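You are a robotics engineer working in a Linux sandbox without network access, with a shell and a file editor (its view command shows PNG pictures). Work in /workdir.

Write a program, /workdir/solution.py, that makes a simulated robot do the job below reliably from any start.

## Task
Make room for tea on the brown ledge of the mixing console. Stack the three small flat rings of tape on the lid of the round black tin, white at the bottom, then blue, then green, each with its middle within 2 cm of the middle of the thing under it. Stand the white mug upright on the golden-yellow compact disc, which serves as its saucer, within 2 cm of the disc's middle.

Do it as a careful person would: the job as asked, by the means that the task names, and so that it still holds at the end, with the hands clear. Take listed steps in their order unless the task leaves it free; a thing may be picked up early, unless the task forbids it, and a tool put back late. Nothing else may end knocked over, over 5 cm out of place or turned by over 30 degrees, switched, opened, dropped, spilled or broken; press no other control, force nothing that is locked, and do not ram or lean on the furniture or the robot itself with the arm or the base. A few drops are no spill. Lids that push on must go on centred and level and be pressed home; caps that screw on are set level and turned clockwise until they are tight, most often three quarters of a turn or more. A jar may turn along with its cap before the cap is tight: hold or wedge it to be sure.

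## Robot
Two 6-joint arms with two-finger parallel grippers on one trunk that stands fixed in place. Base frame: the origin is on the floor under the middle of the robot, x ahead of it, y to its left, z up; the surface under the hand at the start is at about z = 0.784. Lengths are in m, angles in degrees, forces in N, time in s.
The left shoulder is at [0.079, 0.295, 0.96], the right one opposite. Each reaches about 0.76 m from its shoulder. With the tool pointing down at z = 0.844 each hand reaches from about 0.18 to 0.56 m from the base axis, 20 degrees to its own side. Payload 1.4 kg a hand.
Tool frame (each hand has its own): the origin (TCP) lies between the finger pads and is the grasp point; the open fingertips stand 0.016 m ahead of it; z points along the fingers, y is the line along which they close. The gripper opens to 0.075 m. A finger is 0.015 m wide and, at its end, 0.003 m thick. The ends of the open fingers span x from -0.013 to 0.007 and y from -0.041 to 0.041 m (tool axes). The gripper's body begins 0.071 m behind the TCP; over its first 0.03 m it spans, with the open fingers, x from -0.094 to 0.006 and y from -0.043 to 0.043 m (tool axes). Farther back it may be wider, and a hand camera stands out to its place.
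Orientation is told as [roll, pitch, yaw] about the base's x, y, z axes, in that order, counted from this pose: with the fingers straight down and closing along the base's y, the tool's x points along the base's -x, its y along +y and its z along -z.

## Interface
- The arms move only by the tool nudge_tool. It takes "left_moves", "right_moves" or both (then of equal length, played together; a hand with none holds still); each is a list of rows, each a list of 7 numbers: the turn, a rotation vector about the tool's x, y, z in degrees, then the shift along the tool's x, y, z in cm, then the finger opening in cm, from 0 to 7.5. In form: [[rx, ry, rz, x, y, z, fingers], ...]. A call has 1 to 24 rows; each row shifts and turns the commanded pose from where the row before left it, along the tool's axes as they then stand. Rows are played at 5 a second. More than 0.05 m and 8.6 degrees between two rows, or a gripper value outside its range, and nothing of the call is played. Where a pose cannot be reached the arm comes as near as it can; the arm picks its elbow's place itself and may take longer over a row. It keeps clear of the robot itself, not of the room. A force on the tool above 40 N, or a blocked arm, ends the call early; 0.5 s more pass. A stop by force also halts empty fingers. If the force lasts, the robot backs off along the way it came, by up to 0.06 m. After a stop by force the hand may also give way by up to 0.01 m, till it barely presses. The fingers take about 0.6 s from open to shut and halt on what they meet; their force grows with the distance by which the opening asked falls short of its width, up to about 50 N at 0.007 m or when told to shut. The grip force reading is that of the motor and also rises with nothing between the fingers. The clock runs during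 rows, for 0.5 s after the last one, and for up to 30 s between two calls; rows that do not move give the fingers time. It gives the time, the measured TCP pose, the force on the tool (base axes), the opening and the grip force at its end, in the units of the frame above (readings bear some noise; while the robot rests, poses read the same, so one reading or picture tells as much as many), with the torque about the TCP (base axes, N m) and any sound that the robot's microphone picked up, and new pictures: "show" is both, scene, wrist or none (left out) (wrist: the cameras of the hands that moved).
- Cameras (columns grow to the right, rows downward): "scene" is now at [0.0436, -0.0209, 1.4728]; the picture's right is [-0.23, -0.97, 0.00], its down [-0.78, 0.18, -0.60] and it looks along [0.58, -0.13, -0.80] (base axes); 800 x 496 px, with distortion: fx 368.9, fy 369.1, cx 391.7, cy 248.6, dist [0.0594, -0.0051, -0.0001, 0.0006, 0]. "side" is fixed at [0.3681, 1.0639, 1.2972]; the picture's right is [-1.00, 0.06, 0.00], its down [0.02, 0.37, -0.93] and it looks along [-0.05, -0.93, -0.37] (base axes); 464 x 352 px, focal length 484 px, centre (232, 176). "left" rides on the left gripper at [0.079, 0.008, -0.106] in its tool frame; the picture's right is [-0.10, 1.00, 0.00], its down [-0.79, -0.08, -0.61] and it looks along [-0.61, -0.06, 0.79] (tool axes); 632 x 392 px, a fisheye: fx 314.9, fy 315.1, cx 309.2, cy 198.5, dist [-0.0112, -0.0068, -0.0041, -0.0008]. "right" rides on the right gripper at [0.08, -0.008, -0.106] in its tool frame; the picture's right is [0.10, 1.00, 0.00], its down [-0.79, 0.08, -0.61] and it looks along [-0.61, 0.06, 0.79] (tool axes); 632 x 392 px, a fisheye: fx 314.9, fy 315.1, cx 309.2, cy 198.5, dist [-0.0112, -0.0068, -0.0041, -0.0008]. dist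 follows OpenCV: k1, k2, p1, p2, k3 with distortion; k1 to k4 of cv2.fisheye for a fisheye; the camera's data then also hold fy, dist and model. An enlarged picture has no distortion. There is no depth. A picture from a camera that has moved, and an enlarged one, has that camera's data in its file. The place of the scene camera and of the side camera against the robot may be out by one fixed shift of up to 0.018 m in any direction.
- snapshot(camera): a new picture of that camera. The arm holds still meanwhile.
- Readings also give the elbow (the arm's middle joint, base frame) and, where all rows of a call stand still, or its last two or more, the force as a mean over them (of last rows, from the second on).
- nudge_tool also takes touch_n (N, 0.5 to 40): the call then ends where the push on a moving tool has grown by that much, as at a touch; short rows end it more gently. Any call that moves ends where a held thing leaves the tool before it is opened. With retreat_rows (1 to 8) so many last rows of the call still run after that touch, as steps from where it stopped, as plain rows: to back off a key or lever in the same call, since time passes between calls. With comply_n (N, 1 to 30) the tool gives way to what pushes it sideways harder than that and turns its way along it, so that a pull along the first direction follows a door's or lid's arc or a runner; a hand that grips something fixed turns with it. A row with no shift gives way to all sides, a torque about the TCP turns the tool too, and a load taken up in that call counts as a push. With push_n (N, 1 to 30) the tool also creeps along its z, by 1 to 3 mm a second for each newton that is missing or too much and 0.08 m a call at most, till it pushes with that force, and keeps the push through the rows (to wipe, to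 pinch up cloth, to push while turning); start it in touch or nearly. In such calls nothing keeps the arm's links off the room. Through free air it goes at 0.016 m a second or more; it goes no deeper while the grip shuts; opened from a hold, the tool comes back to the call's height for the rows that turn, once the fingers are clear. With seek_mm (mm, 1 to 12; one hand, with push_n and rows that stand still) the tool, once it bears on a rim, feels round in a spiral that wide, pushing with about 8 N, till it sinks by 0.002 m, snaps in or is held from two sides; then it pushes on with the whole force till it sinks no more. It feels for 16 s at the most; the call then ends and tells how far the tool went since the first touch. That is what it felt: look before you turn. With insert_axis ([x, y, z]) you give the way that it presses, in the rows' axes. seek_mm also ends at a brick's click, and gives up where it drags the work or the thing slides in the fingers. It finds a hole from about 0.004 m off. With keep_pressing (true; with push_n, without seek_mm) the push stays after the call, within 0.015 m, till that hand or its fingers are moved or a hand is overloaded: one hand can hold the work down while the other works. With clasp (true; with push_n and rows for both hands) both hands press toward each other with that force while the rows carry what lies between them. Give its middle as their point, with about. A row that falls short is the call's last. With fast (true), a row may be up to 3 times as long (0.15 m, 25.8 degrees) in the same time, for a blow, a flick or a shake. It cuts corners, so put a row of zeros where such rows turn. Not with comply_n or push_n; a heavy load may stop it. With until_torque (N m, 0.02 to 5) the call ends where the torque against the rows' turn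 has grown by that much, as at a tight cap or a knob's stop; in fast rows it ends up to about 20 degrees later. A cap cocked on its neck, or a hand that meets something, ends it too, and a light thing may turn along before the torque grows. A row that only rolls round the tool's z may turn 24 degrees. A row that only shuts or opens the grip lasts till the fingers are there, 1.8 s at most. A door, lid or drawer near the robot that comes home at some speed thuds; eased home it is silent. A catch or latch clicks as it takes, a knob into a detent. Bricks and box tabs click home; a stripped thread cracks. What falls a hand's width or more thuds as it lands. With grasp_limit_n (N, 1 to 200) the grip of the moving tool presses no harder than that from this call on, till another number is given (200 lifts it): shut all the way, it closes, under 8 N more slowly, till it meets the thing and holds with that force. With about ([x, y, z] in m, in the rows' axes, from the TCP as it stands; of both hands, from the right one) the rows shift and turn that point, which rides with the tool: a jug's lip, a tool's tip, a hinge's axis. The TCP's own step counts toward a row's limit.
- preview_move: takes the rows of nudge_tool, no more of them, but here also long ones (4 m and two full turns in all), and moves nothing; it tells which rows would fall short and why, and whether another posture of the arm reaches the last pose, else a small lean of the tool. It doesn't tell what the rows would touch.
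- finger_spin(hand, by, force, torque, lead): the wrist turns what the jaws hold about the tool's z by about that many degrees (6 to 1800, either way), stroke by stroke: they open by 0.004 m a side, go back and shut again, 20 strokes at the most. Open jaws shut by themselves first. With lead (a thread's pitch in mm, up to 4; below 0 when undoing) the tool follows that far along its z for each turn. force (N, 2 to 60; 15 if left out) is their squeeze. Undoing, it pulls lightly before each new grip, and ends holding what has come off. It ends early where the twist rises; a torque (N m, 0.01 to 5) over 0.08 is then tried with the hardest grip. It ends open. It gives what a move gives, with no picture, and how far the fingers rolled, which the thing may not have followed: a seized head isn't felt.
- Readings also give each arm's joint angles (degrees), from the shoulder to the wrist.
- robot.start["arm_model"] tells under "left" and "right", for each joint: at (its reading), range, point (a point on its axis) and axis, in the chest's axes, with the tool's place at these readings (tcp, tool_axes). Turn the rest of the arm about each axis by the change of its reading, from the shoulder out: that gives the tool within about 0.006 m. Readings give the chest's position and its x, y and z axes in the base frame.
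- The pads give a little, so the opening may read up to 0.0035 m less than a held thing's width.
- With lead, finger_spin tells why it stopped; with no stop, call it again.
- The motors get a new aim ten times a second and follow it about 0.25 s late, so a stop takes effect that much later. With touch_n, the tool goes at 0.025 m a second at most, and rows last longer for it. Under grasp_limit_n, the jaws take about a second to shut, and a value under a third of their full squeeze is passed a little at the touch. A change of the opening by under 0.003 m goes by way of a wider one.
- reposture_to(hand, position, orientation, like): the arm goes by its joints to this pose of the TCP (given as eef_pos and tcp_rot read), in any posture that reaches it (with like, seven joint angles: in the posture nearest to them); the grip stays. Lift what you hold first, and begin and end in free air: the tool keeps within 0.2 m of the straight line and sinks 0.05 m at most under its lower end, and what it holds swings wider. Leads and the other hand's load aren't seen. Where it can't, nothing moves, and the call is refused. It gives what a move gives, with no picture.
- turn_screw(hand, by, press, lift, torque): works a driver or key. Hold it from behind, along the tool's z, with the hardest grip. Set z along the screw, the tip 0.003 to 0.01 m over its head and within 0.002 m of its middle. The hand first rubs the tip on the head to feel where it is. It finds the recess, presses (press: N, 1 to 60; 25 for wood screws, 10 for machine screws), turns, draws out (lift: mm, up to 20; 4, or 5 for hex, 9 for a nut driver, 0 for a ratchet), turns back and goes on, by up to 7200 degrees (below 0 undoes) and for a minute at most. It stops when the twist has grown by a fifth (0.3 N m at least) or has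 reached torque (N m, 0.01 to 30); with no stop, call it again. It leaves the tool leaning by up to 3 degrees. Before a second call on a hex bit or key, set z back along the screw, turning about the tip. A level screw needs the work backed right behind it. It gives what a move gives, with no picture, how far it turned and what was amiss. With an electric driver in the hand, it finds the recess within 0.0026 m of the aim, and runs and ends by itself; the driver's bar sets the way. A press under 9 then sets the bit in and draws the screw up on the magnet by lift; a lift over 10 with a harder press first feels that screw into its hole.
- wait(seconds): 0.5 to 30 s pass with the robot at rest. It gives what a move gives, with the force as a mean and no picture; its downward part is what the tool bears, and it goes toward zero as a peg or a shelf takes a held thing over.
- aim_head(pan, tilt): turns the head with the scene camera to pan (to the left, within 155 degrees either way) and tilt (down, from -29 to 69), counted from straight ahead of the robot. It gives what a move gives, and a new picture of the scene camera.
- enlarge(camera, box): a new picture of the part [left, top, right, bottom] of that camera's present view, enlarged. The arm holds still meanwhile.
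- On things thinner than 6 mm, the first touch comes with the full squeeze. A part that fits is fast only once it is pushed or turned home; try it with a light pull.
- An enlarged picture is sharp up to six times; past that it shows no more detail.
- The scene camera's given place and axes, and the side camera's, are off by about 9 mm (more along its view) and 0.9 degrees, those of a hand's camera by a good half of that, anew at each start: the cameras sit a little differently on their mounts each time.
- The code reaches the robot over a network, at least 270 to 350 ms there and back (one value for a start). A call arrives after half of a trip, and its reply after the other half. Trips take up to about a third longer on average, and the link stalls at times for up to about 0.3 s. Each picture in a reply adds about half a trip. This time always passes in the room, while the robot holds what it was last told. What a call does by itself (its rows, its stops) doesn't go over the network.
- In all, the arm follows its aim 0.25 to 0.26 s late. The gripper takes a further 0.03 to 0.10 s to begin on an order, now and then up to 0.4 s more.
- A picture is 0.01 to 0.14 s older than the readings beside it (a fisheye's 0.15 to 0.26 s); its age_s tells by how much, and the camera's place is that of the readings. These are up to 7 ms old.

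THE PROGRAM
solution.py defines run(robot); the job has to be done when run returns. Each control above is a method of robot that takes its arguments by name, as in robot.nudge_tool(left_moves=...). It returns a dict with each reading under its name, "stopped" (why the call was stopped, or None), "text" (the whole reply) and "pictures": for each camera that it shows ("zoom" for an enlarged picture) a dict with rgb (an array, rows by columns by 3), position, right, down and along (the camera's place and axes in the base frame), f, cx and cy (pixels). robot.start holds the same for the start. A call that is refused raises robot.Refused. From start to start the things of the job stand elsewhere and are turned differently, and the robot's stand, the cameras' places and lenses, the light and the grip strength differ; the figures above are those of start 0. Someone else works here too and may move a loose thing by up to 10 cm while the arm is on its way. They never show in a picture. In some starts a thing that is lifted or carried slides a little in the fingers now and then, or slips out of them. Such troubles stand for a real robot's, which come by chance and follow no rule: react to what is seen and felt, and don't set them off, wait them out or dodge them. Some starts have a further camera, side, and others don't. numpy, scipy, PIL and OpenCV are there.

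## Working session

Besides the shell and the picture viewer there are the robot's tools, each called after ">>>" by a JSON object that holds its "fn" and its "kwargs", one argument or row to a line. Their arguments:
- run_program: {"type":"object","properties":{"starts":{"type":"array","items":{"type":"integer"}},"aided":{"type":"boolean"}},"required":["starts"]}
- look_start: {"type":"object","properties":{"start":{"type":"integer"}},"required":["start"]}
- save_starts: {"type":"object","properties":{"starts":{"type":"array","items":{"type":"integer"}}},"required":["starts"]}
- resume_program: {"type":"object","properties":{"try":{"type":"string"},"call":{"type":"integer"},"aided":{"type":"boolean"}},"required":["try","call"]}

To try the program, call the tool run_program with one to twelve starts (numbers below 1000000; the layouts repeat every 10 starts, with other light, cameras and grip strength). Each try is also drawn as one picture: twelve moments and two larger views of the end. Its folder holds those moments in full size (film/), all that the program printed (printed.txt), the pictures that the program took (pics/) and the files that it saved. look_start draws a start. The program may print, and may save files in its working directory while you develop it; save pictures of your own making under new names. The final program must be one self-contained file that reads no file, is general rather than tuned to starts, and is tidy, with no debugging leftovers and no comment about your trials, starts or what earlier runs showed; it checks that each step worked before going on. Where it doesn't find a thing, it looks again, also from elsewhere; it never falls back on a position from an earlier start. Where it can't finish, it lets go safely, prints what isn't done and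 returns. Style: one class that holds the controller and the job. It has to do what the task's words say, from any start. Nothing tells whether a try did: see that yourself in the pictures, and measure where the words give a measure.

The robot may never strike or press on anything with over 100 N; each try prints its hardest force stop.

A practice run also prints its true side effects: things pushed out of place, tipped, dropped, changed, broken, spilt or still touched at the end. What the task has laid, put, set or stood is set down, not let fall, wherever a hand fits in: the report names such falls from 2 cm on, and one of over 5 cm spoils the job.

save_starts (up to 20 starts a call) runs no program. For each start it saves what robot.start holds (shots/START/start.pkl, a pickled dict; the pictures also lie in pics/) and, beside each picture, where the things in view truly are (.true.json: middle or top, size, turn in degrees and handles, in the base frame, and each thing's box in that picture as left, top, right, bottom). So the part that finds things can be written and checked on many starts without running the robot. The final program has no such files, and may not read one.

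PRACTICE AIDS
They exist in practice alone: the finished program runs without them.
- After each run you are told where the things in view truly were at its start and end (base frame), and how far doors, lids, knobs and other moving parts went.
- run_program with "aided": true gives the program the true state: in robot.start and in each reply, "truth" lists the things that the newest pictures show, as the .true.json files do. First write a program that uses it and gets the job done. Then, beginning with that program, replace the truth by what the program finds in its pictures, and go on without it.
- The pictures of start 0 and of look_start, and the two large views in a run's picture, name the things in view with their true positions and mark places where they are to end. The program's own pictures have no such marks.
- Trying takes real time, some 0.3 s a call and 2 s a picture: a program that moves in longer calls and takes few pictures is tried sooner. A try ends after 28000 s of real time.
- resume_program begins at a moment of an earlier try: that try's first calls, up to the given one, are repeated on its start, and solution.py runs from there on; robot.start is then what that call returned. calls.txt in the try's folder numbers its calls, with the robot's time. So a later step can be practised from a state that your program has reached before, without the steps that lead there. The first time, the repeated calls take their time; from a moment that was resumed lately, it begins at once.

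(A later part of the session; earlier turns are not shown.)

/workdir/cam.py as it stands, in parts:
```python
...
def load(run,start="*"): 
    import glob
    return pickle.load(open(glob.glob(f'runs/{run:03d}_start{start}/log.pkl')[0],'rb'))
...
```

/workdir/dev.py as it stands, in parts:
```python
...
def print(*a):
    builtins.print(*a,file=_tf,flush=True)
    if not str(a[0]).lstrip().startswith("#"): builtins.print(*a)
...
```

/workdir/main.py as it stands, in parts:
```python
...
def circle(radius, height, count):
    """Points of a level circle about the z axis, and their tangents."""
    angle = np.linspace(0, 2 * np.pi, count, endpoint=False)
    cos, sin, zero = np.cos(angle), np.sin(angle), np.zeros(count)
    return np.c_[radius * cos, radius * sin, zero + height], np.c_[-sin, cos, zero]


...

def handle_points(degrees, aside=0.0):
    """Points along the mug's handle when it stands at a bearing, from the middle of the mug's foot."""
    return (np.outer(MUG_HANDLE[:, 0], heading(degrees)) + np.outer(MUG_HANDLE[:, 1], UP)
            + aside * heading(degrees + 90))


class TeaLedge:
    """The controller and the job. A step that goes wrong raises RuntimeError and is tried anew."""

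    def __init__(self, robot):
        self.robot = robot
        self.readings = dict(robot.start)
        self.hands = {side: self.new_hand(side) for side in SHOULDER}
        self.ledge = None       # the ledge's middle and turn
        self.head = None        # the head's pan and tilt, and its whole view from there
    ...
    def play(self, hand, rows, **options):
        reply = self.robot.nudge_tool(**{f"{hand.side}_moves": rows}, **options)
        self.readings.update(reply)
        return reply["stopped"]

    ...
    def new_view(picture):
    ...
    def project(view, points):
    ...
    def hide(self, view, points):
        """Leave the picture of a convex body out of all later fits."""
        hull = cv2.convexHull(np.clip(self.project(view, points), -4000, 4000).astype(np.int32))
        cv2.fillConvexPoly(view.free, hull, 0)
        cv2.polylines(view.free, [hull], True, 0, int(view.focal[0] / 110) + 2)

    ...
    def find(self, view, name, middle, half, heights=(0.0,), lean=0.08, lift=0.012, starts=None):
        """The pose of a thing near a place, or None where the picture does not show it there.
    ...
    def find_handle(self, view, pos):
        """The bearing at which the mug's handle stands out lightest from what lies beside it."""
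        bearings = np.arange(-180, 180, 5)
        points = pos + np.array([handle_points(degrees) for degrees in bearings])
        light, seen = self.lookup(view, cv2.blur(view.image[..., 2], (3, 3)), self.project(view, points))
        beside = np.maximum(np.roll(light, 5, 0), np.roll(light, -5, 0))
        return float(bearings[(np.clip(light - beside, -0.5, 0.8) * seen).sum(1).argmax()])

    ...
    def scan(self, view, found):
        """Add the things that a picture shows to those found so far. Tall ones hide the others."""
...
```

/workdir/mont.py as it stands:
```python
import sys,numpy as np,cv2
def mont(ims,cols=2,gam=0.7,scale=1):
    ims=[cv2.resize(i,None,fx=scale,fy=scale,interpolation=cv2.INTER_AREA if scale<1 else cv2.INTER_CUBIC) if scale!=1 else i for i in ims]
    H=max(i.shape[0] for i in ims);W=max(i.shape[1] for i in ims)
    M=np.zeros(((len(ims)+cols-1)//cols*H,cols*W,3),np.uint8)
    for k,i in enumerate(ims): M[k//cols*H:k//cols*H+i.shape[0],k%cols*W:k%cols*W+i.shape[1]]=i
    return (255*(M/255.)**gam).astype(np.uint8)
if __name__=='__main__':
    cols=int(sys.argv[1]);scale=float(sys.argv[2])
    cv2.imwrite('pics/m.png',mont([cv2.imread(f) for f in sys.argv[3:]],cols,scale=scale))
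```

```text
truly, at the end (base frame, m): splicing tape middle [0.429, 0.027, 0.819], turned 162.0 degrees; drum damper tin middle [0.427, 0.03, 0.801], turned 90.0 degrees; splicing tape middle [0.432, 0.024, 0.826], turned 13.0 degrees; splicing tape middle [0.432, 0.026, 0.833], turned 8.0 degrees; mug middle [0.378, -0.272, 0.835], turned -104.0 degrees; blank disc middle [0.379, -0.263, 0.787], turned -168.0 degrees; number pad key middle [0.336, 0.462, 0.791], slid to -0.0 (shut 0.0, open 0.002); number pad key middle [0.336, 0.48, 0.791], slid to -0.0 (shut 0.0, open 0.002); number pad key middle [0.336, 0.499, 0.791], slid to -0.0 (shut 0.0, open 0.002); number pad key middle [0.355, 0.462, 0.791], slid to -0.0 (shut 0.0, open 0.002); number pad key middle [0.336, 0.518, 0.791], slid to -0.0 (shut 0.0, open 0.002); number pad key middle [0.355, 0.48, 0.791], slid to -0.0 (shut 0.0, open 0.002); number pad key middle [0.355, 0.499, 0.791], slid to -0.0 (shut 0.0, open 0.002); number pad key middle [0.374, 0.462, 0.791], slid to -0.0 (shut 0.0, open 0.002); number pad key middle [0.355, 0.518, 0.791], slid to -0.0 (shut 0.0, open 0.002); east key middle [0.336, 0.544, 0.791], slid to -0.0 (shut 0.0, open 0.002)
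truly, parts that move: shift button slides from 0 (shut) to 2 (open) mm: -0 at the start, -0 to -0 on the way, -0 at the end; volume controller cut button slides from 0 (shut) to 2 (open) mm: -0 at the start, -0 to -0 on the way, -0 at the end; talkback button slides from 0 (shut) to 2 (open) mm: -0 at the start, -0 to -0 on the way, -0 at the end; volume controller trim knob turns from 0 (shut) to 270 (open) degrees: 162 at the start, 162 to 162 on the way, 162 at the end; mono button slides from 0 (shut) to 2 (open) mm: -0 at the start, -0 to -0 on the way, -0 at the end; number pad key slides from 0 (shut) to 2 (open) mm: -0 at the start, -0 to -0 on the way, -0 at the end; loop button slides from 0 (shut) to 2 (open) mm: -0 at the start, -0 to -0 on the way, -0 at the end; east key slides from 0 (shut) to 2 (open) mm: -0 at the start, -0 to -0 on the way, -0 at the end
Trouble: the white ring is no longer where it was.
Done: the rings are stacked on the tin and the mug stands on the disc.

start 2785: the program ran to its end; ended at 254 s after 126 calls; force stops 0; side effects: none; picture: runs/017_start2785/film.png
truly, at the start (base frame, m): splicing tape middle [0.489, 0.135, 0.789], turned -58.0 degrees; drum damper tin middle [0.428, -0.011, 0.801], turned -85.0 degrees; splicing tape middle [0.371, 0.109, 0.789], turned 82.0 degrees; splicing tape middle [0.398, -0.129, 0.789], turned -70.0 degrees; mug middle [0.521, -0.182, 0.835], turned -90.0 degrees; blank disc middle [0.44, -0.241, 0.787], turned -90.0 degrees; number pad key middle [0.386, 0.462, 0.791], slid to -0.0 (shut 0.0, open 0.002); number pad key middle [0.386, 0.48, 0.791], slid to -0.0 (shut 0.0, open 0.002); number pad key middle [0.386, 0.499, 0.791], slid to -0.0 (shut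 0.0, open 0.002); number pad key middle [0.405, 0.462, 0.791], slid to -0.0 (shut 0.0, open 0.002); number pad key middle [0.405, 0.48, 0.791], slid to -0.0 (shut 0.0, open 0.002); number pad key middle [0.386, 0.518, 0.791], slid to -0.0 (shut 0.0, open 0.002); number pad key middle [0.405, 0.499, 0.791], slid to -0.0 (shut 0.0, open 0.002); number pad key middle [0.424, 0.462, 0.791], slid to -0.0 (shut 0.0, open 0.002); number pad key middle [0.405, 0.518, 0.791], slid to -0.0 (shut 0.0, open 0.002); number pad key middle [0.424, 0.48, 0.791], slid to -0.0 (shut 0.0, open 0.002)
truly, at the end (base frame, m): splicing tape middle [0.43, -0.012, 0.819], turned -78.0 degrees; drum damper tin middle [0.428, -0.011, 0.801], turned -85.0 degrees; splicing tape middle [0.43, -0.013, 0.826], turned 53.0 degrees; splicing tape middle [0.428, -0.011, 0.833], turned -68.0 degrees; mug middle [0.427, -0.252, 0.835], turned -113.0 degrees; blank disc middle [0.44, -0.241, 0.787], turned -90.0 degrees; number pad key middle [0.386, 0.462, 0.791], slid to -0.0 (shut 0.0, open 0.002); number pad key middle [0.386, 0.48, 0.791], slid to -0.0 (shut 0.0, open 0.002); number pad key middle [0.386, 0.499, 0.791], slid to -0.0 (shut 0.0, open 0.002); number pad key middle [0.386, 0.518, 0.791], slid to -0.0 (shut 0.0, open 0.002); number pad key middle [0.405, 0.462, 0.791], slid to -0.0 (shut 0.0, open 0.002); number pad key middle [0.405, 0.48, 0.791], slid to -0.0 (shut 0.0, open 0.002); number pad key middle [0.405, 0.499, 0.791], slid to -0.0 (shut 0.0, open 0.002); east key middle [0.386, 0.544, 0.791], slid to -0.0 (shut 0.0, open 0.002); number pad key middle [0.405, 0.518, 0.791], slid to -0.0 (shut 0.0, open 0.002); number pad key middle [0.424, 0.462, 0.791], slid to -0.0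 (shut 0.0, open 0.002)
truly, parts that move: number pad key slides from 0 (shut) to 2 (open) mm: -0 at the start, -0 to -0 on the way, -0 at the end; east key slides from 0 (shut) to 2 (open) mm: -0 at the start, -0 to -0 on the way, -0 at the end; shift button slides from 0 (shut) to 2 (open) mm: -0 at the start, -0 to -0 on the way, -0 at the end; volume controller cut button slides from 0 (shut) to 2 (open) mm: -0 at the start, -0 to -0 on the way, -0 at the end; talkback button slides from 0 (shut) to 2 (open) mm: -0 at the start, -0 to -0 on the way, -0 at the end; volume controller trim knob turns from 0 (shut) to 270 (open) degrees: 162 at the start, 162 to 162 on the way, 162 at the end; mono button slides from 0 (shut) to 2 (open) mm: -0 at the start, -0 to -0 on the way, -0 at the end; dim button slides from 0 (shut) to 2 (open) mm: -0 at the start, -0 to -0 on the way, -0 at the end
Done: the rings are stacked on the tin and the mug stands on the disc.

start 2896: the program ran to its end; ended at 242 s after 123 calls; force stops 0; side effects: none; picture: runs/017_start2896/film.png
truly, at the start (base frame, m): splicing tape middle [0.461, 0.235, 0.789], turned -158.0 degrees; drum damper tin middle [0.455, 0.095, 0.802], turned -90.0 degrees; splicing tape middle [0.327, 0.191, 0.789], turned -123.0 degrees; splicing tape middle [0.332, 0.052, 0.789], turned -127.0 degrees; mug middle [0.329, -0.075, 0.833], turned -90.0 degrees; blank disc middle [0.421, -0.155, 0.787], turned -90.0 degrees; number pad key middle [0.336, 0.512, 0.791], slid to -0.0 (shut 0.0, open 0.002); number pad key middle [0.336, 0.53, 0.791], slid to -0.0 (shut 0.0, open 0.002); number pad key middle [0.336, 0.549, 0.791], slid to -0.0 (shut 0.0, open 0.002); number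 pad key middle [0.355, 0.512, 0.791], slid to -0.0 (shut 0.0, open 0.002); number pad key middle [0.355, 0.53, 0.791], slid to -0.0 (shut 0.0, open 0.002); number pad key middle [0.336, 0.568, 0.791], slid to -0.0 (shut 0.0, open 0.002); number pad key middle [0.355, 0.549, 0.791], slid to -0.0 (shut 0.0, open 0.002); number pad key middle [0.374, 0.512, 0.791], slid to -0.0 (shut 0.0, open 0.002); number pad key middle [0.374, 0.53, 0.791], slid to -0.0 (shut 0.0, open 0.002); number pad key middle [0.355, 0.568, 0.791], slid to -0.0 (shut 0.0, open 0.002)
truly, at the end (base frame, m): splicing tape middle [0.456, 0.093, 0.821], turned 174.0 degrees; drum damper tin middle [0.455, 0.095, 0.802], turned -90.0 degrees; splicing tape middle [0.455, 0.094, 0.828], turned -129.0 degrees; splicing tape middle [0.455, 0.093, 0.835], turned -63.0 degrees; mug middle [0.416, -0.16, 0.835], turned -107.0 degrees; blank disc middle [0.421, -0.155, 0.787], turned -90.0 degrees; shift button middle [0.31, 0.334, 0.789], slid to -0.0 (shut 0.0, open 0.002); number pad key middle [0.336, 0.512, 0.791], slid to -0.0 (shut 0.0, open 0.002); number pad key middle [0.336, 0.53, 0.791], slid to -0.0 (shut 0.0, open 0.002); number pad key middle [0.355, 0.512, 0.791], slid to -0.0 (shut 0.0, open 0.002); trackpad middle [0.382, 0.422, 0.79], turned -91.0 degrees; number pad key middle [0.336, 0.549, 0.791], slid to -0.0 (shut 0.0, open 0.002); number pad key middle [0.355, 0.53, 0.791], slid to -0.0 (shut 0.0, open 0.002); number pad key middle [0.374, 0.512, 0.791], slid to -0.0 (shut 0.0, open 0.002); number pad key middle [0.336, 0.568, 0.791], slid to -0.0 (shut 0.0, open 0.002); number pad key middle [0.355, 0.549, 0.791], slid to -0.0 (shut 0.0, open 0.002)
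truly, parts that move: number pad key slides from 0 (shut) to 2 (open) mm: -0 at the start, -0 to -0 on the way, -0 at the end; shift button slides from 0 (shut) to 2 (open) mm: -0 at the start, -0 to -0 on the way, -0 at the end; volume controller cut button slides from 0 (shut) to 2 (open) mm: -0 at the start, -0 to -0 on the way, -0 at the end; talkback button slides from 0 (shut) to 2 (open) mm: -0 at the start, -0 to -0 on the way, -0 at the end; volume controller trim knob turns from 0 (shut) to 270 (open) degrees: 162 at the start, 162 to 162 on the way, 162 at the end; mono button slides from 0 (shut) to 2 (open) mm: -0 at the start, -0 to -0 on the way, -0 at the end; dim button slides from 0 (shut) to 2 (open) mm: -0 at the start, -0 to -0 on the way, -0 at the end; loop button slides from 0 (shut) to 2 (open) mm: -0 at the start, -0 to -0 on the way, -0 at the end
Done: the rings are stacked on the tin and the mug stands on the disc.

start 2907: the program ran to its end; ended at 282 s after 142 calls; force stops 0; side effects: none; picture: runs/017_start2907/film.png
truly, at the start (base frame, m): splicing tape middle [0.445, 0.202, 0.789], turned -149.0 degrees; drum damper tin middle [0.505, -0.018, 0.802], turned -144.0 degrees; splicing tape middle [0.421, 0.108, 0.789], turned 63.0 degrees; splicing tape middle [0.368, 0.002, 0.789], turned -27.0 degrees; mug middle [0.394, -0.126, 0.833], turned -90.0 degrees; blank disc middle [0.44, -0.249, 0.787], turned -90.0 degrees; number pad key middle [0.386, 0.462, 0.791], slid to -0.0 (shut 0.0, open 0.002); number pad key middle [0.386, 0.48, 0.791], slid to -0.0 (shut 0.0, open 0.002); number pad key middle [0.386, 0.499, 0.791], slid to -0.0 (shut 0.0, open 0.002); number pad key middle [0.386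, 0.518, 0.791], slid to -0.0 (shut 0.0, open 0.002); number pad key middle [0.405, 0.462, 0.791], slid to -0.0 (shut 0.0, open 0.002); number pad key middle [0.405, 0.48, 0.791], slid to -0.0 (shut 0.0, open 0.002); number pad key middle [0.405, 0.499, 0.791], slid to -0.0 (shut 0.0, open 0.002); east key middle [0.386, 0.544, 0.791], slid to -0.0 (shut 0.0, open 0.002); number pad key middle [0.405, 0.518, 0.791], slid to -0.0 (shut 0.0, open 0.002); number pad key middle [0.424, 0.462, 0.791], slid to -0.0 (shut 0.0, open 0.002)
truly, at the end (base frame, m): splicing tape middle [0.504, -0.019, 0.821], turned -170.0 degrees; drum damper tin middle [0.505, -0.018, 0.802], turned -144.0 degrees; splicing tape middle [0.504, -0.018, 0.828], turned 55.0 degrees; splicing tape middle [0.505, -0.017, 0.835], turned -9.0 degrees; mug middle [0.439, -0.257, 0.835], turned -106.0 degrees; blank disc middle [0.44, -0.249, 0.787], turned -90.0 degrees; number pad key middle [0.386, 0.462, 0.791], slid to -0.0 (shut 0.0, open 0.002); number pad key middle [0.386, 0.48, 0.791], slid to -0.0 (shut 0.0, open 0.002); number pad key middle [0.386, 0.499, 0.791], slid to -0.0 (shut 0.0, open 0.002); number pad key middle [0.405, 0.462, 0.791], slid to -0.0 (shut 0.0, open 0.002); number pad key middle [0.386, 0.518, 0.791], slid to -0.0 (shut 0.0, open 0.002); number pad key middle [0.405, 0.48, 0.791], slid to -0.0 (shut 0.0, open 0.002); number pad key middle [0.405, 0.499, 0.791], slid to -0.0 (shut 0.0, open 0.002); shift button middle [0.36, 0.284, 0.789], slid to -0.0 (shut 0.0, open 0.002); east key middle [0.386, 0.544, 0.791], slid to -0.0 (shut 0.0, open 0.002); number pad key middle [0.405, 0.518, 0.791], slid to -0.0 (shut 0.0, open 0.002)
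truly, parts that move: number pad key slides from 0 (shut) to 2 (open) mm: -0 at the start, -0 to -0 on the way, -0 at the end; east key slides from 0 (shut) to 2 (open) mm: -0 at the start, -0 to -0 on the way, -0 at the end; shift button slides from 0 (shut) to 2 (open) mm: -0 at the start, -0 to -0 on the way, -0 at the end; volume controller cut button slides from 0 (shut) to 2 (open) mm: -0 at the start, -0 to -0 on the way, -0 at the end; talkback button slides from 0 (shut) to 2 (open) mm: -0 at the start, -0 to -0 on the way, -0 at the end; mono button slides from 0 (shut) to 2 (open) mm: -0 at the start, -0 to -0 on the way, -0 at the end; volume controller trim knob turns from 0 (shut) to 270 (open) degrees: 162 at the start, 162 to 162 on the way, 162 at the end; dim button slides from 0 (shut) to 2 (open) mm: -0 at the start, -0 to -0 on the way, -0 at the end
Trouble: things round the white ring may have been moved.
Done: the rings are stacked on the tin and the mug stands on the disc.

start 3018: the program ran to its end; ended at 269 s after 138 calls; force stops 0; side effects: none; picture: runs/017_start3018/film.png
truly, at the start (base frame, m): splicing tape middle [0.497, 0.261, 0.789], turned -163.0 degrees; drum damper tin middle [0.504, 0.095, 0.802], turned -90.0 degrees; splicing tape middle [0.42, 0.222, 0.789], turned -167.0 degrees; splicing tape middle [0.39, 0.089, 0.789], turned -96.0 degrees; mug middle [0.447, -0.113, 0.833], turned -90.0 degrees; blank disc middle [0.406, -0.216, 0.787], turned 114.0 degrees; number pad key middle [0.386, 0.512, 0.791], slid to -0.0 (shut 0.0, open 0.002); number pad key middle [0.386, 0.53, 0.791], slid to -0.0 (shut 0.0, open 0.002); number pad key middle [0.386, 0.549, 0.791], slid to -0.0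 (shut 0.0, open 0.002); number pad key middle [0.405, 0.512, 0.791], slid to -0.0 (shut 0.0, open 0.002); number pad key middle [0.386, 0.568, 0.791], slid to -0.0 (shut 0.0, open 0.002); number pad key middle [0.405, 0.53, 0.791], slid to -0.0 (shut 0.0, open 0.002); number pad key middle [0.405, 0.549, 0.791], slid to -0.0 (shut 0.0, open 0.002); number pad key middle [0.424, 0.512, 0.791], slid to -0.0 (shut 0.0, open 0.002); east key middle [0.386, 0.594, 0.791], slid to -0.0 (shut 0.0, open 0.002); number pad key middle [0.405, 0.568, 0.791], slid to -0.0 (shut 0.0, open 0.002)
truly, at the end (base frame, m): splicing tape middle [0.503, 0.094, 0.821], turned 177.0 degrees; drum damper tin middle [0.503, 0.095, 0.802], turned -90.0 degrees; splicing tape middle [0.506, 0.094, 0.828], turned -179.0 degrees; splicing tape middle [0.503, 0.095, 0.835], turned -88.0 degrees; mug middle [0.405, -0.221, 0.835], turned -104.0 degrees; blank disc middle [0.406, -0.216, 0.787], turned 114.0 degrees; shift button middle [0.36, 0.334, 0.789], slid to -0.0 (shut 0.0, open 0.002); number pad key middle [0.386, 0.512, 0.791], slid to -0.0 (shut 0.0, open 0.002); number pad key middle [0.386, 0.53, 0.791], slid to -0.0 (shut 0.0, open 0.002); number pad key middle [0.405, 0.512, 0.791], slid to -0.0 (shut 0.0, open 0.002); number pad key middle [0.386, 0.549, 0.791], slid to -0.0 (shut 0.0, open 0.002); trackpad middle [0.432, 0.422, 0.79], turned -91.0 degrees; number pad key middle [0.405, 0.53, 0.791], slid to -0.0 (shut 0.0, open 0.002); number pad key middle [0.386, 0.568, 0.791], slid to -0.0 (shut 0.0, open 0.002); number pad key middle [0.424, 0.512, 0.791], slid to -0.0 (shut 0.0, open 0.002); number pad key middle [0.405, 0.549, 0.791], slid to -0.0 (shut 0.0, open 0.002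)
truly, parts that move: number pad key slides from 0 (shut) to 2 (open) mm: -0 at the start, -0 to -0 on the way, -0 at the end; east key slides from 0 (shut) to 2 (open) mm: -0 at the start, -0 to -0 on the way, -0 at the end; shift button slides from 0 (shut) to 2 (open) mm: -0 at the start, -0 to -0 on the way, -0 at the end; volume controller cut button slides from 0 (shut) to 2 (open) mm: -0 at the start, -0 to -0 on the way, -0 at the end; talkback button slides from 0 (shut) to 2 (open) mm: -0 at the start, -0 to -0 on the way, -0 at the end; mono button slides from 0 (shut) to 2 (open) mm: -0 at the start, -0 to -0 on the way, -0 at the end; volume controller trim knob turns from 0 (shut) to 270 (open) degrees: 162 at the start, 162 to 162 on the way, 162 at the end; dim button slides from 0 (shut) to 2 (open) mm: -0 at the start, -0 to -0 on the way, -0 at the end
Trouble: things round the mug may have been moved.
Done: the rings are stacked on the tin and the mug stands on the disc.

start 3129: the program ran to its end; ended at 248 s after 123 calls; force stops 0; side effects: none; picture: runs/017_start3129/film.png
truly, at the start (base frame, m): splicing tape middle [0.525, 0.224, 0.789], turned 150.0 degrees; drum damper tin middle [0.532, 0.09, 0.801], turned 15.0 degrees; splicing tape middle [0.411, 0.189, 0.79], turned 172.0 degrees; splicing tape middle [0.427, 0.054, 0.789], turned 177.0 degrees; mug middle [0.43, -0.052, 0.833], turned -90.0 degrees; blank disc middle [0.47, -0.183, 0.787], turned 87.0 degrees; number pad key middle [0.436, 0.48, 0.791], slid to -0.0 (shut 0.0, open 0.002); number pad key middle [0.436, 0.499, 0.791], slid to -0.0 (shut 0.0, open 0.002); number pad key middle [0.436, 0.462, 0.791], slid to -0.0 (shut 0.0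, open 0.002); number pad key middle [0.436, 0.518, 0.791], slid to -0.0 (shut 0.0, open 0.002); east key middle [0.436, 0.544, 0.791], slid to -0.0 (shut 0.0, open 0.002); south key middle [0.436, 0.563, 0.791], slid to -0.0 (shut 0.0, open 0.002); number pad key middle [0.455, 0.48, 0.791], slid to -0.0 (shut 0.0, open 0.002); number pad key middle [0.455, 0.499, 0.791], slid to -0.0 (shut 0.0, open 0.002); number pad key middle [0.455, 0.462, 0.791], slid to -0.0 (shut 0.0, open 0.002); number pad key middle [0.455, 0.518, 0.791], slid to -0.0 (shut 0.0, open 0.002)
truly, at the end (base frame, m): splicing tape middle [0.534, 0.088, 0.819], turned 115.0 degrees; drum damper tin middle [0.531, 0.089, 0.801], turned 15.0 degrees; splicing tape middle [0.536, 0.086, 0.826], turned 144.0 degrees; splicing tape middle [0.535, 0.089, 0.833], turned -144.0 degrees; mug middle [0.472, -0.19, 0.835], turned -105.0 degrees; blank disc middle [0.47, -0.183, 0.787], turned 87.0 degrees; number pad key middle [0.436, 0.462, 0.791], slid to -0.0 (shut 0.0, open 0.002); number pad key middle [0.436, 0.48, 0.791], slid to -0.0 (shut 0.0, open 0.002); number pad key middle [0.436, 0.499, 0.791], slid to -0.0 (shut 0.0, open 0.002); number pad key middle [0.436, 0.518, 0.791], slid to -0.0 (shut 0.0, open 0.002); number pad key middle [0.455, 0.462, 0.791], slid to -0.0 (shut 0.0, open 0.002); number pad key middle [0.455, 0.48, 0.791], slid to -0.0 (shut 0.0, open 0.002); east key middle [0.436, 0.544, 0.791], slid to -0.0 (shut 0.0, open 0.002); shift button middle [0.41, 0.284, 0.789], slid to -0.0 (shut 0.0, open 0.002); number pad key middle [0.455, 0.499, 0.791], slid to -0.0 (shut 0.0, open 0.002); number pad key middle [0.455, 0.518, 0.791], slid to -0.0 (shut 0.0, open 0.002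)
truly, parts that move: number pad key slides from 0 (shut) to 2 (open) mm: -0 at the start, -0 to -0 on the way, -0 at the end; east key slides from 0 (shut) to 2 (open) mm: -0 at the start, -0 to -0 on the way, -0 at the end; south key slides from 0 (shut) to 2 (open) mm: -0 at the start, -0 to -0 on the way, -0 at the end; shift button slides from 0 (shut) to 2 (open) mm: -0 at the start, -0 to -0 on the way, -0 at the end; volume controller cut button slides from 0 (shut) to 2 (open) mm: -0 at the start, -0 to -0 on the way, -0 at the end; talkback button slides from 0 (shut) to 2 (open) mm: -0 at the start, -0 to -0 on the way, -0 at the end; mono button slides from 0 (shut) to 2 (open) mm: -0 at the start, -0 to -0 on the way, -0 at the end; volume controller trim knob turns from 0 (shut) to 270 (open) degrees: 162 at the start, 162 to 162 on the way, 162 at the end
Done: the rings are stacked on the tin and the mug stands on the disc.
```

```bash
cd /workdir; for s in 2230 2785 2341; do echo $s; ls runs/017_start$s/pics | grep png | tr '\n' ' ' | sed 's/.png//g; s/_zoom/z/g'; echo; done; python - <<'E'
import json,glob
for s in (2230,2785,2341):
    print(s)
    for f in sorted(glob.glob(f'runs/017_start{s}/pics/*_zoom.json')):
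        j=json.load(open(f)); print(f.split('/')[-1][:3],'H' if j['position'][2]>1.3 else '%.0f'%(j['position'][2]*1000),end=' | ')
    print()
E
```

```text
2230
000_left 000_right 000_scene 000_side 005_scene 006z 009z 010_left 014z 020z 024z 028z 030z 037z 045z 048z 049_left 051z 058z 061z 066z 068z 074z 082z 085z 086_left 088z 094z 098z 101z 104z 109z 117z 121z 122_right 124z 129z 132z 139z 143z 144_right 146z 151z 154z 157z 159z 167z 174z 
2785
000_left 000_right 000_scene 000_side 005_scene 006z 009z 010_left 014z 020z 024z 028z 030z 038z 046z 049z 050_left 052z 059z 063z 067z 069z 077z 085z 088z 089_left 091z 097z 101z 104z 107z 114z 121z 125z 126_right 128z 133z 136z 139z 142z 148z 155z 
2341
000_left 000_right 000_scene 000_side 004_scene 005z 008z 009_left 013z 016z 018z 025z 029z 033z 035z 043z 051z 055z 056_left 058z 065z 069z 073z 075z 082z 090z 093z 094_left 096z 102z 105z 109z 111z 118z 125z 129z 130_right 132z 137z 140z 144z 146z 155z 160z 
2230
006 H | 009 995 | 014 898 | 020 865 | 024 884 | 028 918 | 030 917 | 037 892 | 045 H | 048 995 | 051 897 | 058 865 | 061 888 | 066 929 | 068 924 | 074 900 | 082 H | 085 992 | 088 899 | 094 866 | 098 884 | 101 935 | 104 933 | 109 908 | 117 H | 121 1006 | 124 967 | 129 919 | 132 962 | 139 H | 143 1008 | 146 979 | 151 935 | 154 973 | 157 980 | 159 983 | 167 939 | 174 H | 
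2785
006 H | 009 996 | 014 899 | 020 866 | 024 884 | 028 923 | 030 923 | 038 894 | 046 H | 049 993 | 052 897 | 059 866 | 063 887 | 067 932 | 069 924 | 077 902 | 085 H | 088 995 | 091 902 | 097 869 | 101 883 | 104 935 | 107 934 | 114 911 | 121 H | 125 1016 | 128 976 | 133 927 | 136 963 | 139 981 | 142 991 | 148 949 | 155 H | 
2341
005 H | 008 996 | 013 H | 016 986 | 018 900 | 025 866 | 029 886 | 033 924 | 035 919 | 043 899 | 051 H | 055 984 | 058 898 | 065 868 | 069 887 | 073 934 | 075 928 | 082 907 | 090 H | 093 988 | 096 906 | 102 874 | 105 890 | 109 939 | 111 937 | 118 913 | 125 H | 129 1019 | 132 980 | 137 932 | 140 975 | 144 1000 | 146 1000 | 155 963 | 160 H | 
```

```bash
cd /workdir && A=runs/017_start2230/pics; B=runs/017_start2785/pics; C=runs/017_start2341/pics; python mont.py 4 0.55 $A/129_zoom.png $A/132_zoom.png $A/139_zoom.png $A/174_zoom.png $B/136_zoom.png $B/142_zoom.png $B/148_zoom.png $B/155_zoom.png $C/005_zoom.png $C/013_zoom.png $C/051_zoom.png $C/125_zoom.png
```

```text
(no output)
```

View /workdir/pics/m.png

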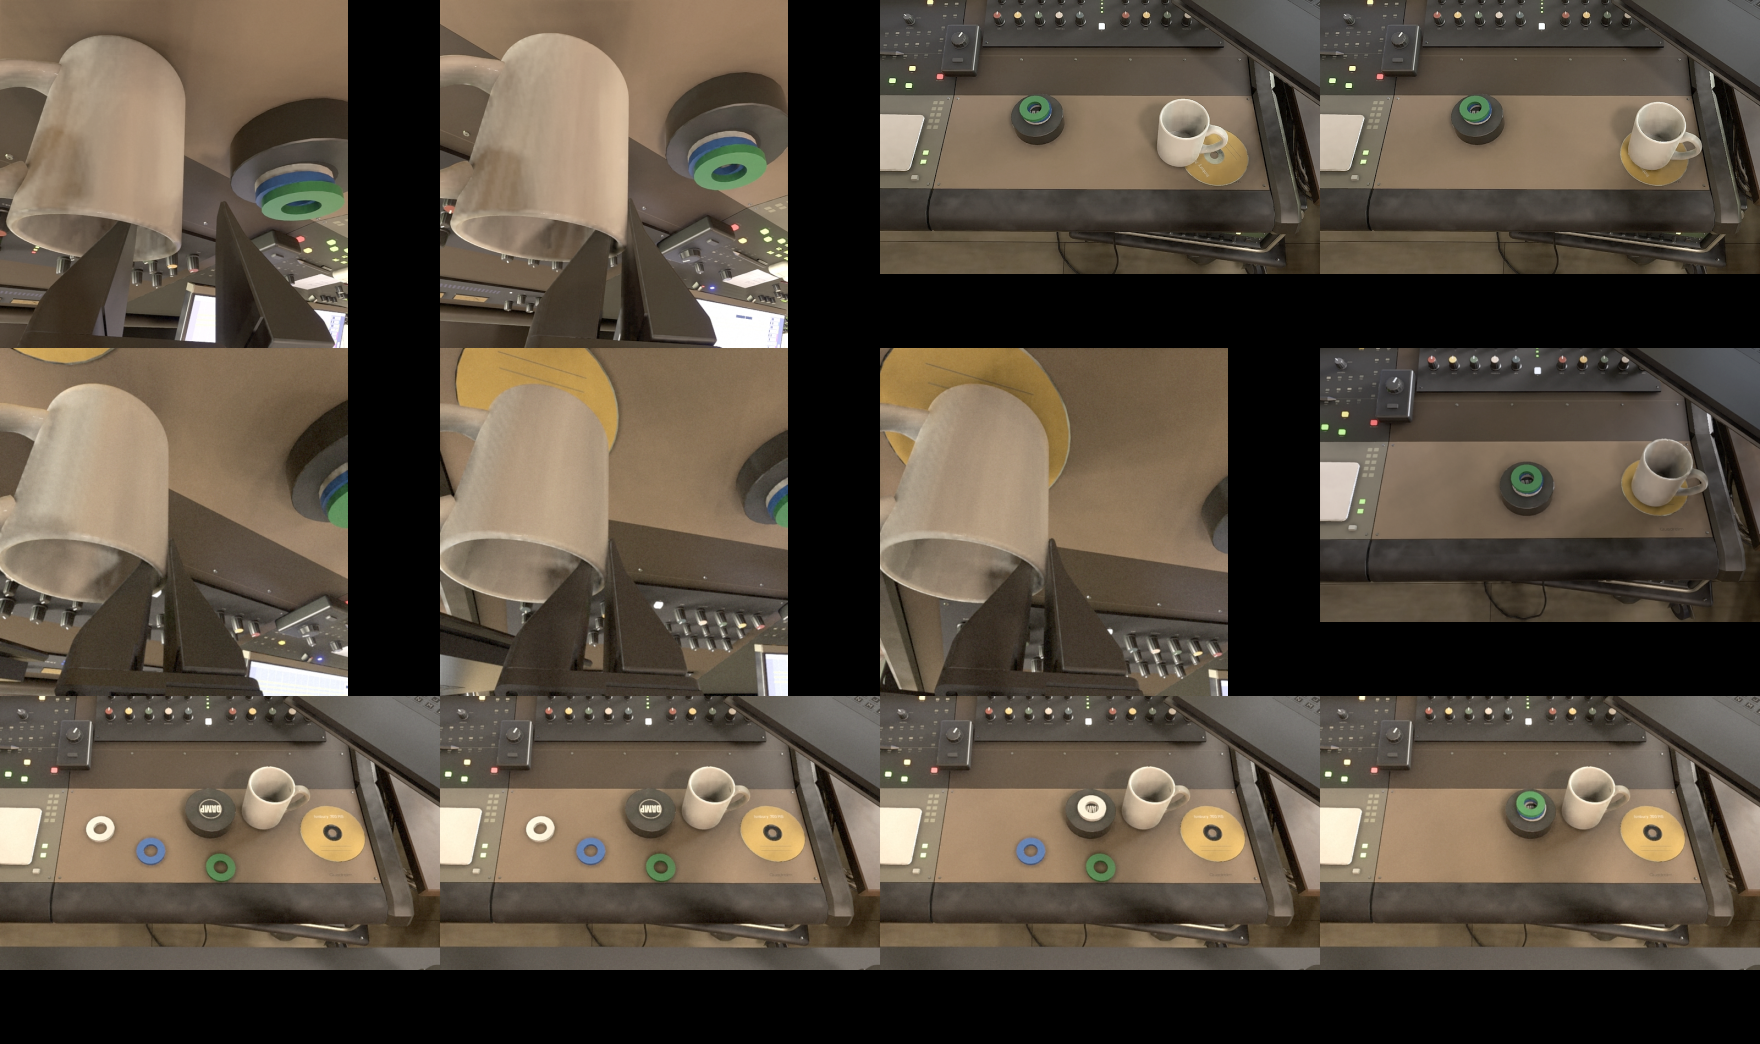

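```bash
cd /workdir && C=runs/017_start2341/pics; python mont.py 4 0.55 $C/129_zoom.png $C/132_zoom.png $C/137_zoom.png $C/140_zoom.png $C/144_zoom.png $C/146_zoom.png $C/125_zoom.png $C/160_zoom.png; sed -n '98,130p' runs/017_start2341/calls.txt | tr '\n' ';' | sed 's/nudge_tool/n/g'; echo; cat > offl.py <<'E'
"""offline fits on saved pictures"""
import json,glob,sys,cv2,numpy as np
np.set_printoptions(precision=1,suppress=True,linewidth=200)
G={}; exec(open('main.py').read(),G); C=G['TeaLedge']; T=C.__new__(C)
def view(f):
    j=json.load(open(f[:-3]+'json')); j['rgb']=cv2.imread(f)[...,::-1]; return C.new_view(j)
if __name__=='__main__':
    for n in (129,132,137,140):
        v=view(f'runs/017_start2341/pics/{n}_zoom.png')
        t=T.find(v,'tin',np.array([.424,-.079,.786]),0.05,(-0.012,0,0.012)); m=T.find(v,'mug',np.array([.433,-.182,.786+(0.035 if n==140 else 0)]),0.05,(-0.012,0,0.012))
        print(n,'cam',v.pos*1e3,'tin',t and t.pos*1e3,'mug',m and m.pos*1e3,m and t and (t.pos-m.pos)*1e3)
    for n,z in ((142,.04),(148,0),(155,0)):
        v=view(f'runs/017_start2785/pics/{n}_zoom.png')
        m=T.find(v,'mug',np.array([.44,-.235,.786+z]),0.04,(-0.012,0,0.012))
        if n==155: print('handle',T.find_handle(v,m.pos))
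        T.hide(v,m.pos+G['body']('mug')@m.rot.T)
        d=T.find(v,'disc',np.array([.44,-.241,m.pos[2]-z]),0.04)
        print(n,'cam',v.pos*1e3,'mug',m.pos*1e3,'disc',d and d.pos*1e3,d and (m.pos-d.pos)*1e3)
E
python offl.py
```

```text
98 212.1 s n;99 212.6 s enlarge;100 220.7 s n;101 222.8 s n;102 223.2 s enlarge;103 224.7 s snapshot;104 228.2 s n;105 228.6 s enlarge;106 230.8 s n;107 232.7 s n;108 234.6 s n;109 235.0 s enlarge;110 237.3 s n;111 239.6 s n;112 240.2 s enlarge;113 242.8 s n;114 245.7 s n;115 246.1 s enlarge;116 248.2 s n;117 248.6 s enlarge;118 251.2 s n;119 252.9 s n;120 254.8 s n;121 256.9 s n;122 258.4 s n;123 260.0 s n;124 261.4 s n;125 261.8 s enlarge;126 264.3 s n;127 266.1 s n;128 268.4 s n;129 271.9 s n;130 272.3 s enlarge;
129 cam [ 241.5 -263.3 1018.6] tin [ 408.  -101.1  774.2] mug [ 419.5 -203.   784.4] [-11.5 101.9 -10.2]
132 cam [ 305.6 -190.9  979.6] tin [ 411.  -101.4  783.6] mug [ 424.2 -201.9  792.7] [-13.2 100.5  -9. ]
137 cam [ 311.7 -188.4  931.5] tin [412.2 -99.5 783.4] mug [ 425.9 -200.1  789.8] [-13.7 100.6  -6.4]
140 cam [ 306.5 -188.9  974.8] tin [410.7 -88.9 783.9] mug [ 412.8 -201.   810.7] [ -2.1 112.  -26.9]
142 cam [ 313.1 -226.8  991.4] mug [ 429.9 -236.3  838.8] disc [ 446.6 -246.   789.8] [-16.7   9.7  49. ]
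148 cam [ 327.6 -227.4  948.8] mug [ 440.9 -238.7  795.9] disc None None
handle -110.0
155 cam [  36.    -0.1 1462.8] mug [ 425.1 -221.7  811.9] disc [ 431.1 -227.3  806.3] [-6.   5.6  5.6]
```

View /workdir/pics/m.png

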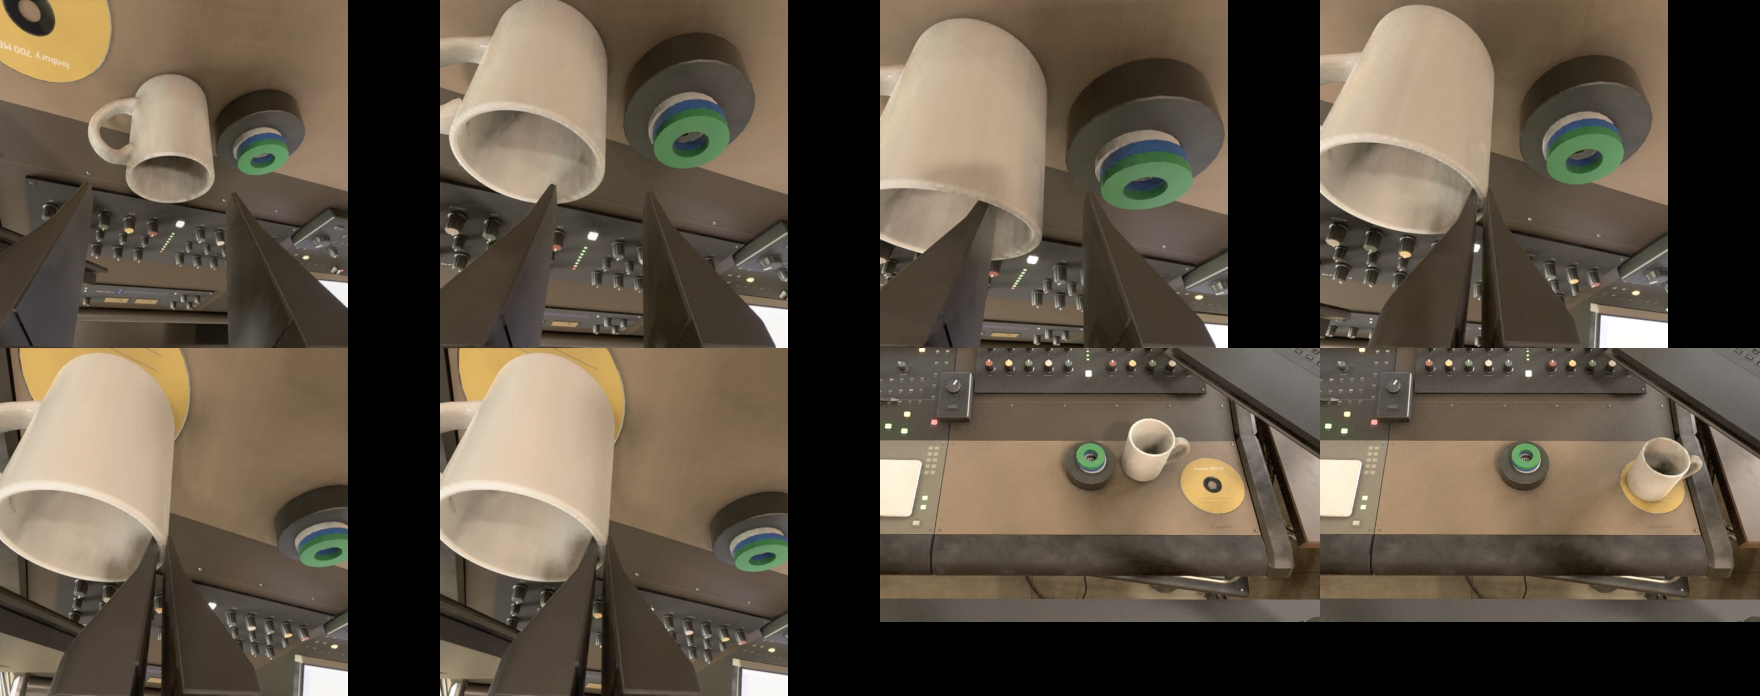

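```bash
cd /workdir && cat > t_fin.py <<'E'
from offl import *
from types import SimpleNamespace as NS
H=G['heading']
TR={'015_start210':(.405,-.195,-120,.407,-.187),'015_start311':(.391,-.319,-102,.39,-.309),'015_start412':(.393,-.218,-118,.401,-.208),'015_start513':(.486,-.199,-106,.49,-.189),
'015_start614':(.383,-.271,-78,.379,-.263),'015_start715':(.436,-.249,-107,.44,-.241),'015_start816':(.416,-.164,-114,.421,-.155),'015_start917':(.438,-.256,-105,.44,-.249),
'015_start1018':(.405,-.22,-105,.406,-.216),'015_start1119':(.47,-.191,-109,.47,-.183),'015_start1222':(.393,-.218,-124,.401,-.208),
'017_start2007':(.437,-.257,-117,.44,-.249),'017_start2101':(.394,-.319,-82,.39,-.309),'017_start2230':(.406,-.196,-114,.407,-.188),'017_start2341':(.393,-.317,-86,.39,-.309),
'017_start2452':(.397,-.215,-124,.401,-.208),'017_start2563':(.484,-.197,-103,.49,-.189),'017_start2674':(.378,-.272,-104,.379,-.263),'017_start2785':(.427,-.252,-113,.44,-.241),
'017_start2896':(.416,-.16,-107,.421,-.155),'017_start2907':(.439,-.257,-106,.44,-.249),'017_start3018':(.405,-.221,-104,.406,-.216),'017_start3129':(.472,-.19,-105,.47,-.183)}
for k,(mx,my,h,dx,dy) in TR.items():
    v=view(sorted(glob.glob(f'runs/{k}/pics/*_zoom.png'))[-1]); T.stack=list(G['RINGS'])
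    T.ledge=NS(pos=np.array([dx+.02,dy+.2,.786])); f={}
    T.scan(v,f)
    ax=(f['mug']-f['disc'])[:2]*1e3; bb=ax+16.5*H(T.handle)[:2]; bal=ax+9*H(T.handle)[:2]
    tb=np.array([mx-dx,my-dy])*1e3; ta=tb-16.5*H(h)[:2]
    n=np.linalg.norm
    print(k[4:].ljust(10),'handle %4.0f/%4.0f'%(T.handle,h),'survey axis %4.1f box %4.1f bal %4.1f | true axis %4.1f box %4.1f | err'%(n(ax),n(bb),n(bal),n(ta),n(tb)),ax-ta,bb-tb)
E
python t_fin.py
```

```text
start210   handle -120/-120 survey axis 11.4 box  7.9 bal  5.1 | true axis  8.9 box  8.2 | err [3.2 0.2] [3.2 0.2]
start311   handle -100/-102 survey axis  9.1 box 11.6 bal  6.6 | true axis  7.6 box 10.0 | err [ 2.8 -0.7] [ 3.4 -0.8]
start412   handle -120/-118 survey axis  6.0 box 10.5 bal  3.0 | true axis  4.6 box 12.8 | err [3.7 0.4] [3.2 0.7]
start513   handle -105/-106 survey axis  6.9 box 10.6 bal  4.0 | true axis  5.9 box 10.8 | err [ 3.9 -0.6] [ 4.2 -0.6]
start614   handle  -85/ -78 survey axis  7.4 box  9.9 bal  3.3 | true axis  8.2 box  8.9 | err [ 1.4 -1. ] [-0.6 -1.3]
start715   handle -115/-107 survey axis  8.6 box  8.0 bal  1.0 | true axis  7.8 box  8.9 | err [ 3.6 -0.4] [1.4 0.4]
start816   handle   95/-114 survey axis  7.5 box 22.4 bal 15.2 | true axis  6.3 box 10.3 | err [ 3.2 -0.4] [ 8.5 31.1]
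start917   handle -110/-105 survey axis  9.6 box  7.2 bal  1.7 | true axis  9.2 box  7.3 | err [ 2.5 -0.6] [ 1.2 -0.2]
start1018  handle -105/-105 survey axis 12.4 box  5.7 bal  4.5 | true axis 12.4 box  4.1 | err [ 3.1 -1.3] [ 3.1 -1.3]
start1119  handle -115/-109 survey axis 11.2 box  7.4 bal  4.4 | true axis  9.3 box  8.0 | err [2.8 0.1] [1.2 0.7]
start1222  handle -125/-124 survey axis  7.6 box 10.0 bal  3.6 | true axis  3.9 box 12.8 | err [5.2 0.3] [5.  0.5]
start2007  handle -125/-117 survey axis  9.7 box  7.4 bal  2.3 | true axis  8.1 box  8.5 | err [ 2.8 -0.3] [0.8 0.9]
start2101  handle  -65/ -82 survey axis  7.2 box 12.5 bal  6.4 | true axis  6.6 box 10.8 | err [0.8 0.4] [5.4 1.8]
start2230  handle -115/-114 survey axis 11.7 box  8.6 bal  5.9 | true axis  9.1 box  8.1 | err [ 3.8 -0.3] [ 3.5 -0.2]
start2341  handle  -90/ -86 survey axis  8.6 box  9.2 bal  3.6 | true axis  8.7 box  8.5 | err [ 1.6 -0.5] [ 0.4 -0.6]
start2452  handle -125/-124 survey axis 10.5 box  7.8 bal  4.0 | true axis  8.5 box  8.1 | err [ 3.6 -1. ] [ 3.4 -0.8]
start2563  handle -100/-103 survey axis  7.4 box  9.1 bal  1.6 | true axis  8.4 box 10.0 | err [ 3.4 -0.8] [ 4.3 -1. ]
start2674  handle -105/-104 survey axis  8.1 box  9.8 bal  3.8 | true axis  7.6 box  9.1 | err [ 2.2 -0.8] [ 2.  -0.8]
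start2785  handle -110/-113 survey axis  5.5 box 15.0 bal  8.3 | true axis  7.8 box 17.0 | err [ 2.7 -0.3] [ 3.5 -0.6]
start2896  handle -110/-107 survey axis 12.1 box  4.5 bal  3.1 | true axis 10.8 box  7.1 | err [3.8 0.7] [3. 1.]
start2907  handle -115/-106 survey axis 10.4 box  7.8 bal  3.8 | true axis  8.6 box  8.1 | err [ 3.9 -0.7] [1.5 0.2]
start3018  handle -160/-104 survey axis 12.1 box 12.5 bal  9.2 | true axis 11.4 box  5.1 | err [1.4 0.3] [-10.1  10.7]
start3129  handle -110/-105 survey axis 12.5 box  7.1 bal  5.6 | true axis 10.9 box  7.3 | err [2.4 0.1] [1.  0.5]
```

```bash
cd /workdir && cat > t_h.py <<'E'
from offl import *
from mont import mont
from types import SimpleNamespace as NS
ims=[]
for k,(dx,dy) in {'015_start816':(.421,-.155),'017_start3018':(.406,-.216),'017_start2101':(.39,-.309)}.items():
    f=sorted(glob.glob(f'runs/{k}/pics/*_zoom.png'))[-1]; v=view(f)
    m=T.find(v,'mug',np.array([dx,dy,.786]),0.05,lean=0.03); h=T.find_handle(v,m.pos)
    im=cv2.resize(cv2.imread(f),None,fx=3,fy=3,interpolation=cv2.INTER_CUBIC)
    for P,c in ((G['handle_points'](h),(0,0,255)),(G['handle_points'](-105),(0,255,0)),(G['body']('mug'),(255,0,0))):
        for u in T.project(v,m.pos+P): cv2.circle(im,(int(u[0]*3+1),int(u[1]*3+1)),2,c,-1)
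    u=(T.project(v,m.pos+[0,0,.05])*3).astype(int); ims.append(im[u[1]-250:u[1]+250,u[0]-280:u[0]+280]); print(k,h,m.pos*1e3,m.quality)
cv2.imwrite('pics/m.png',mont(ims,3,gam=0.8))
E
python t_h.py; ls shots | tr '\n' ' '
```

```text
015_start816 -20.0 [ 426.5 -135.5  788.1] 0.6181292811747926
017_start3018 -165.0 [ 400.9 -198.9  779.6] 0.4868621852504396
017_start2101 140.0 [ 380.1 -317.8  797.8] 0.6383372785798472
0 1 10 11 12 13 14 15 16 17 18 19 2 3 4 5 6 7 8 9 
```

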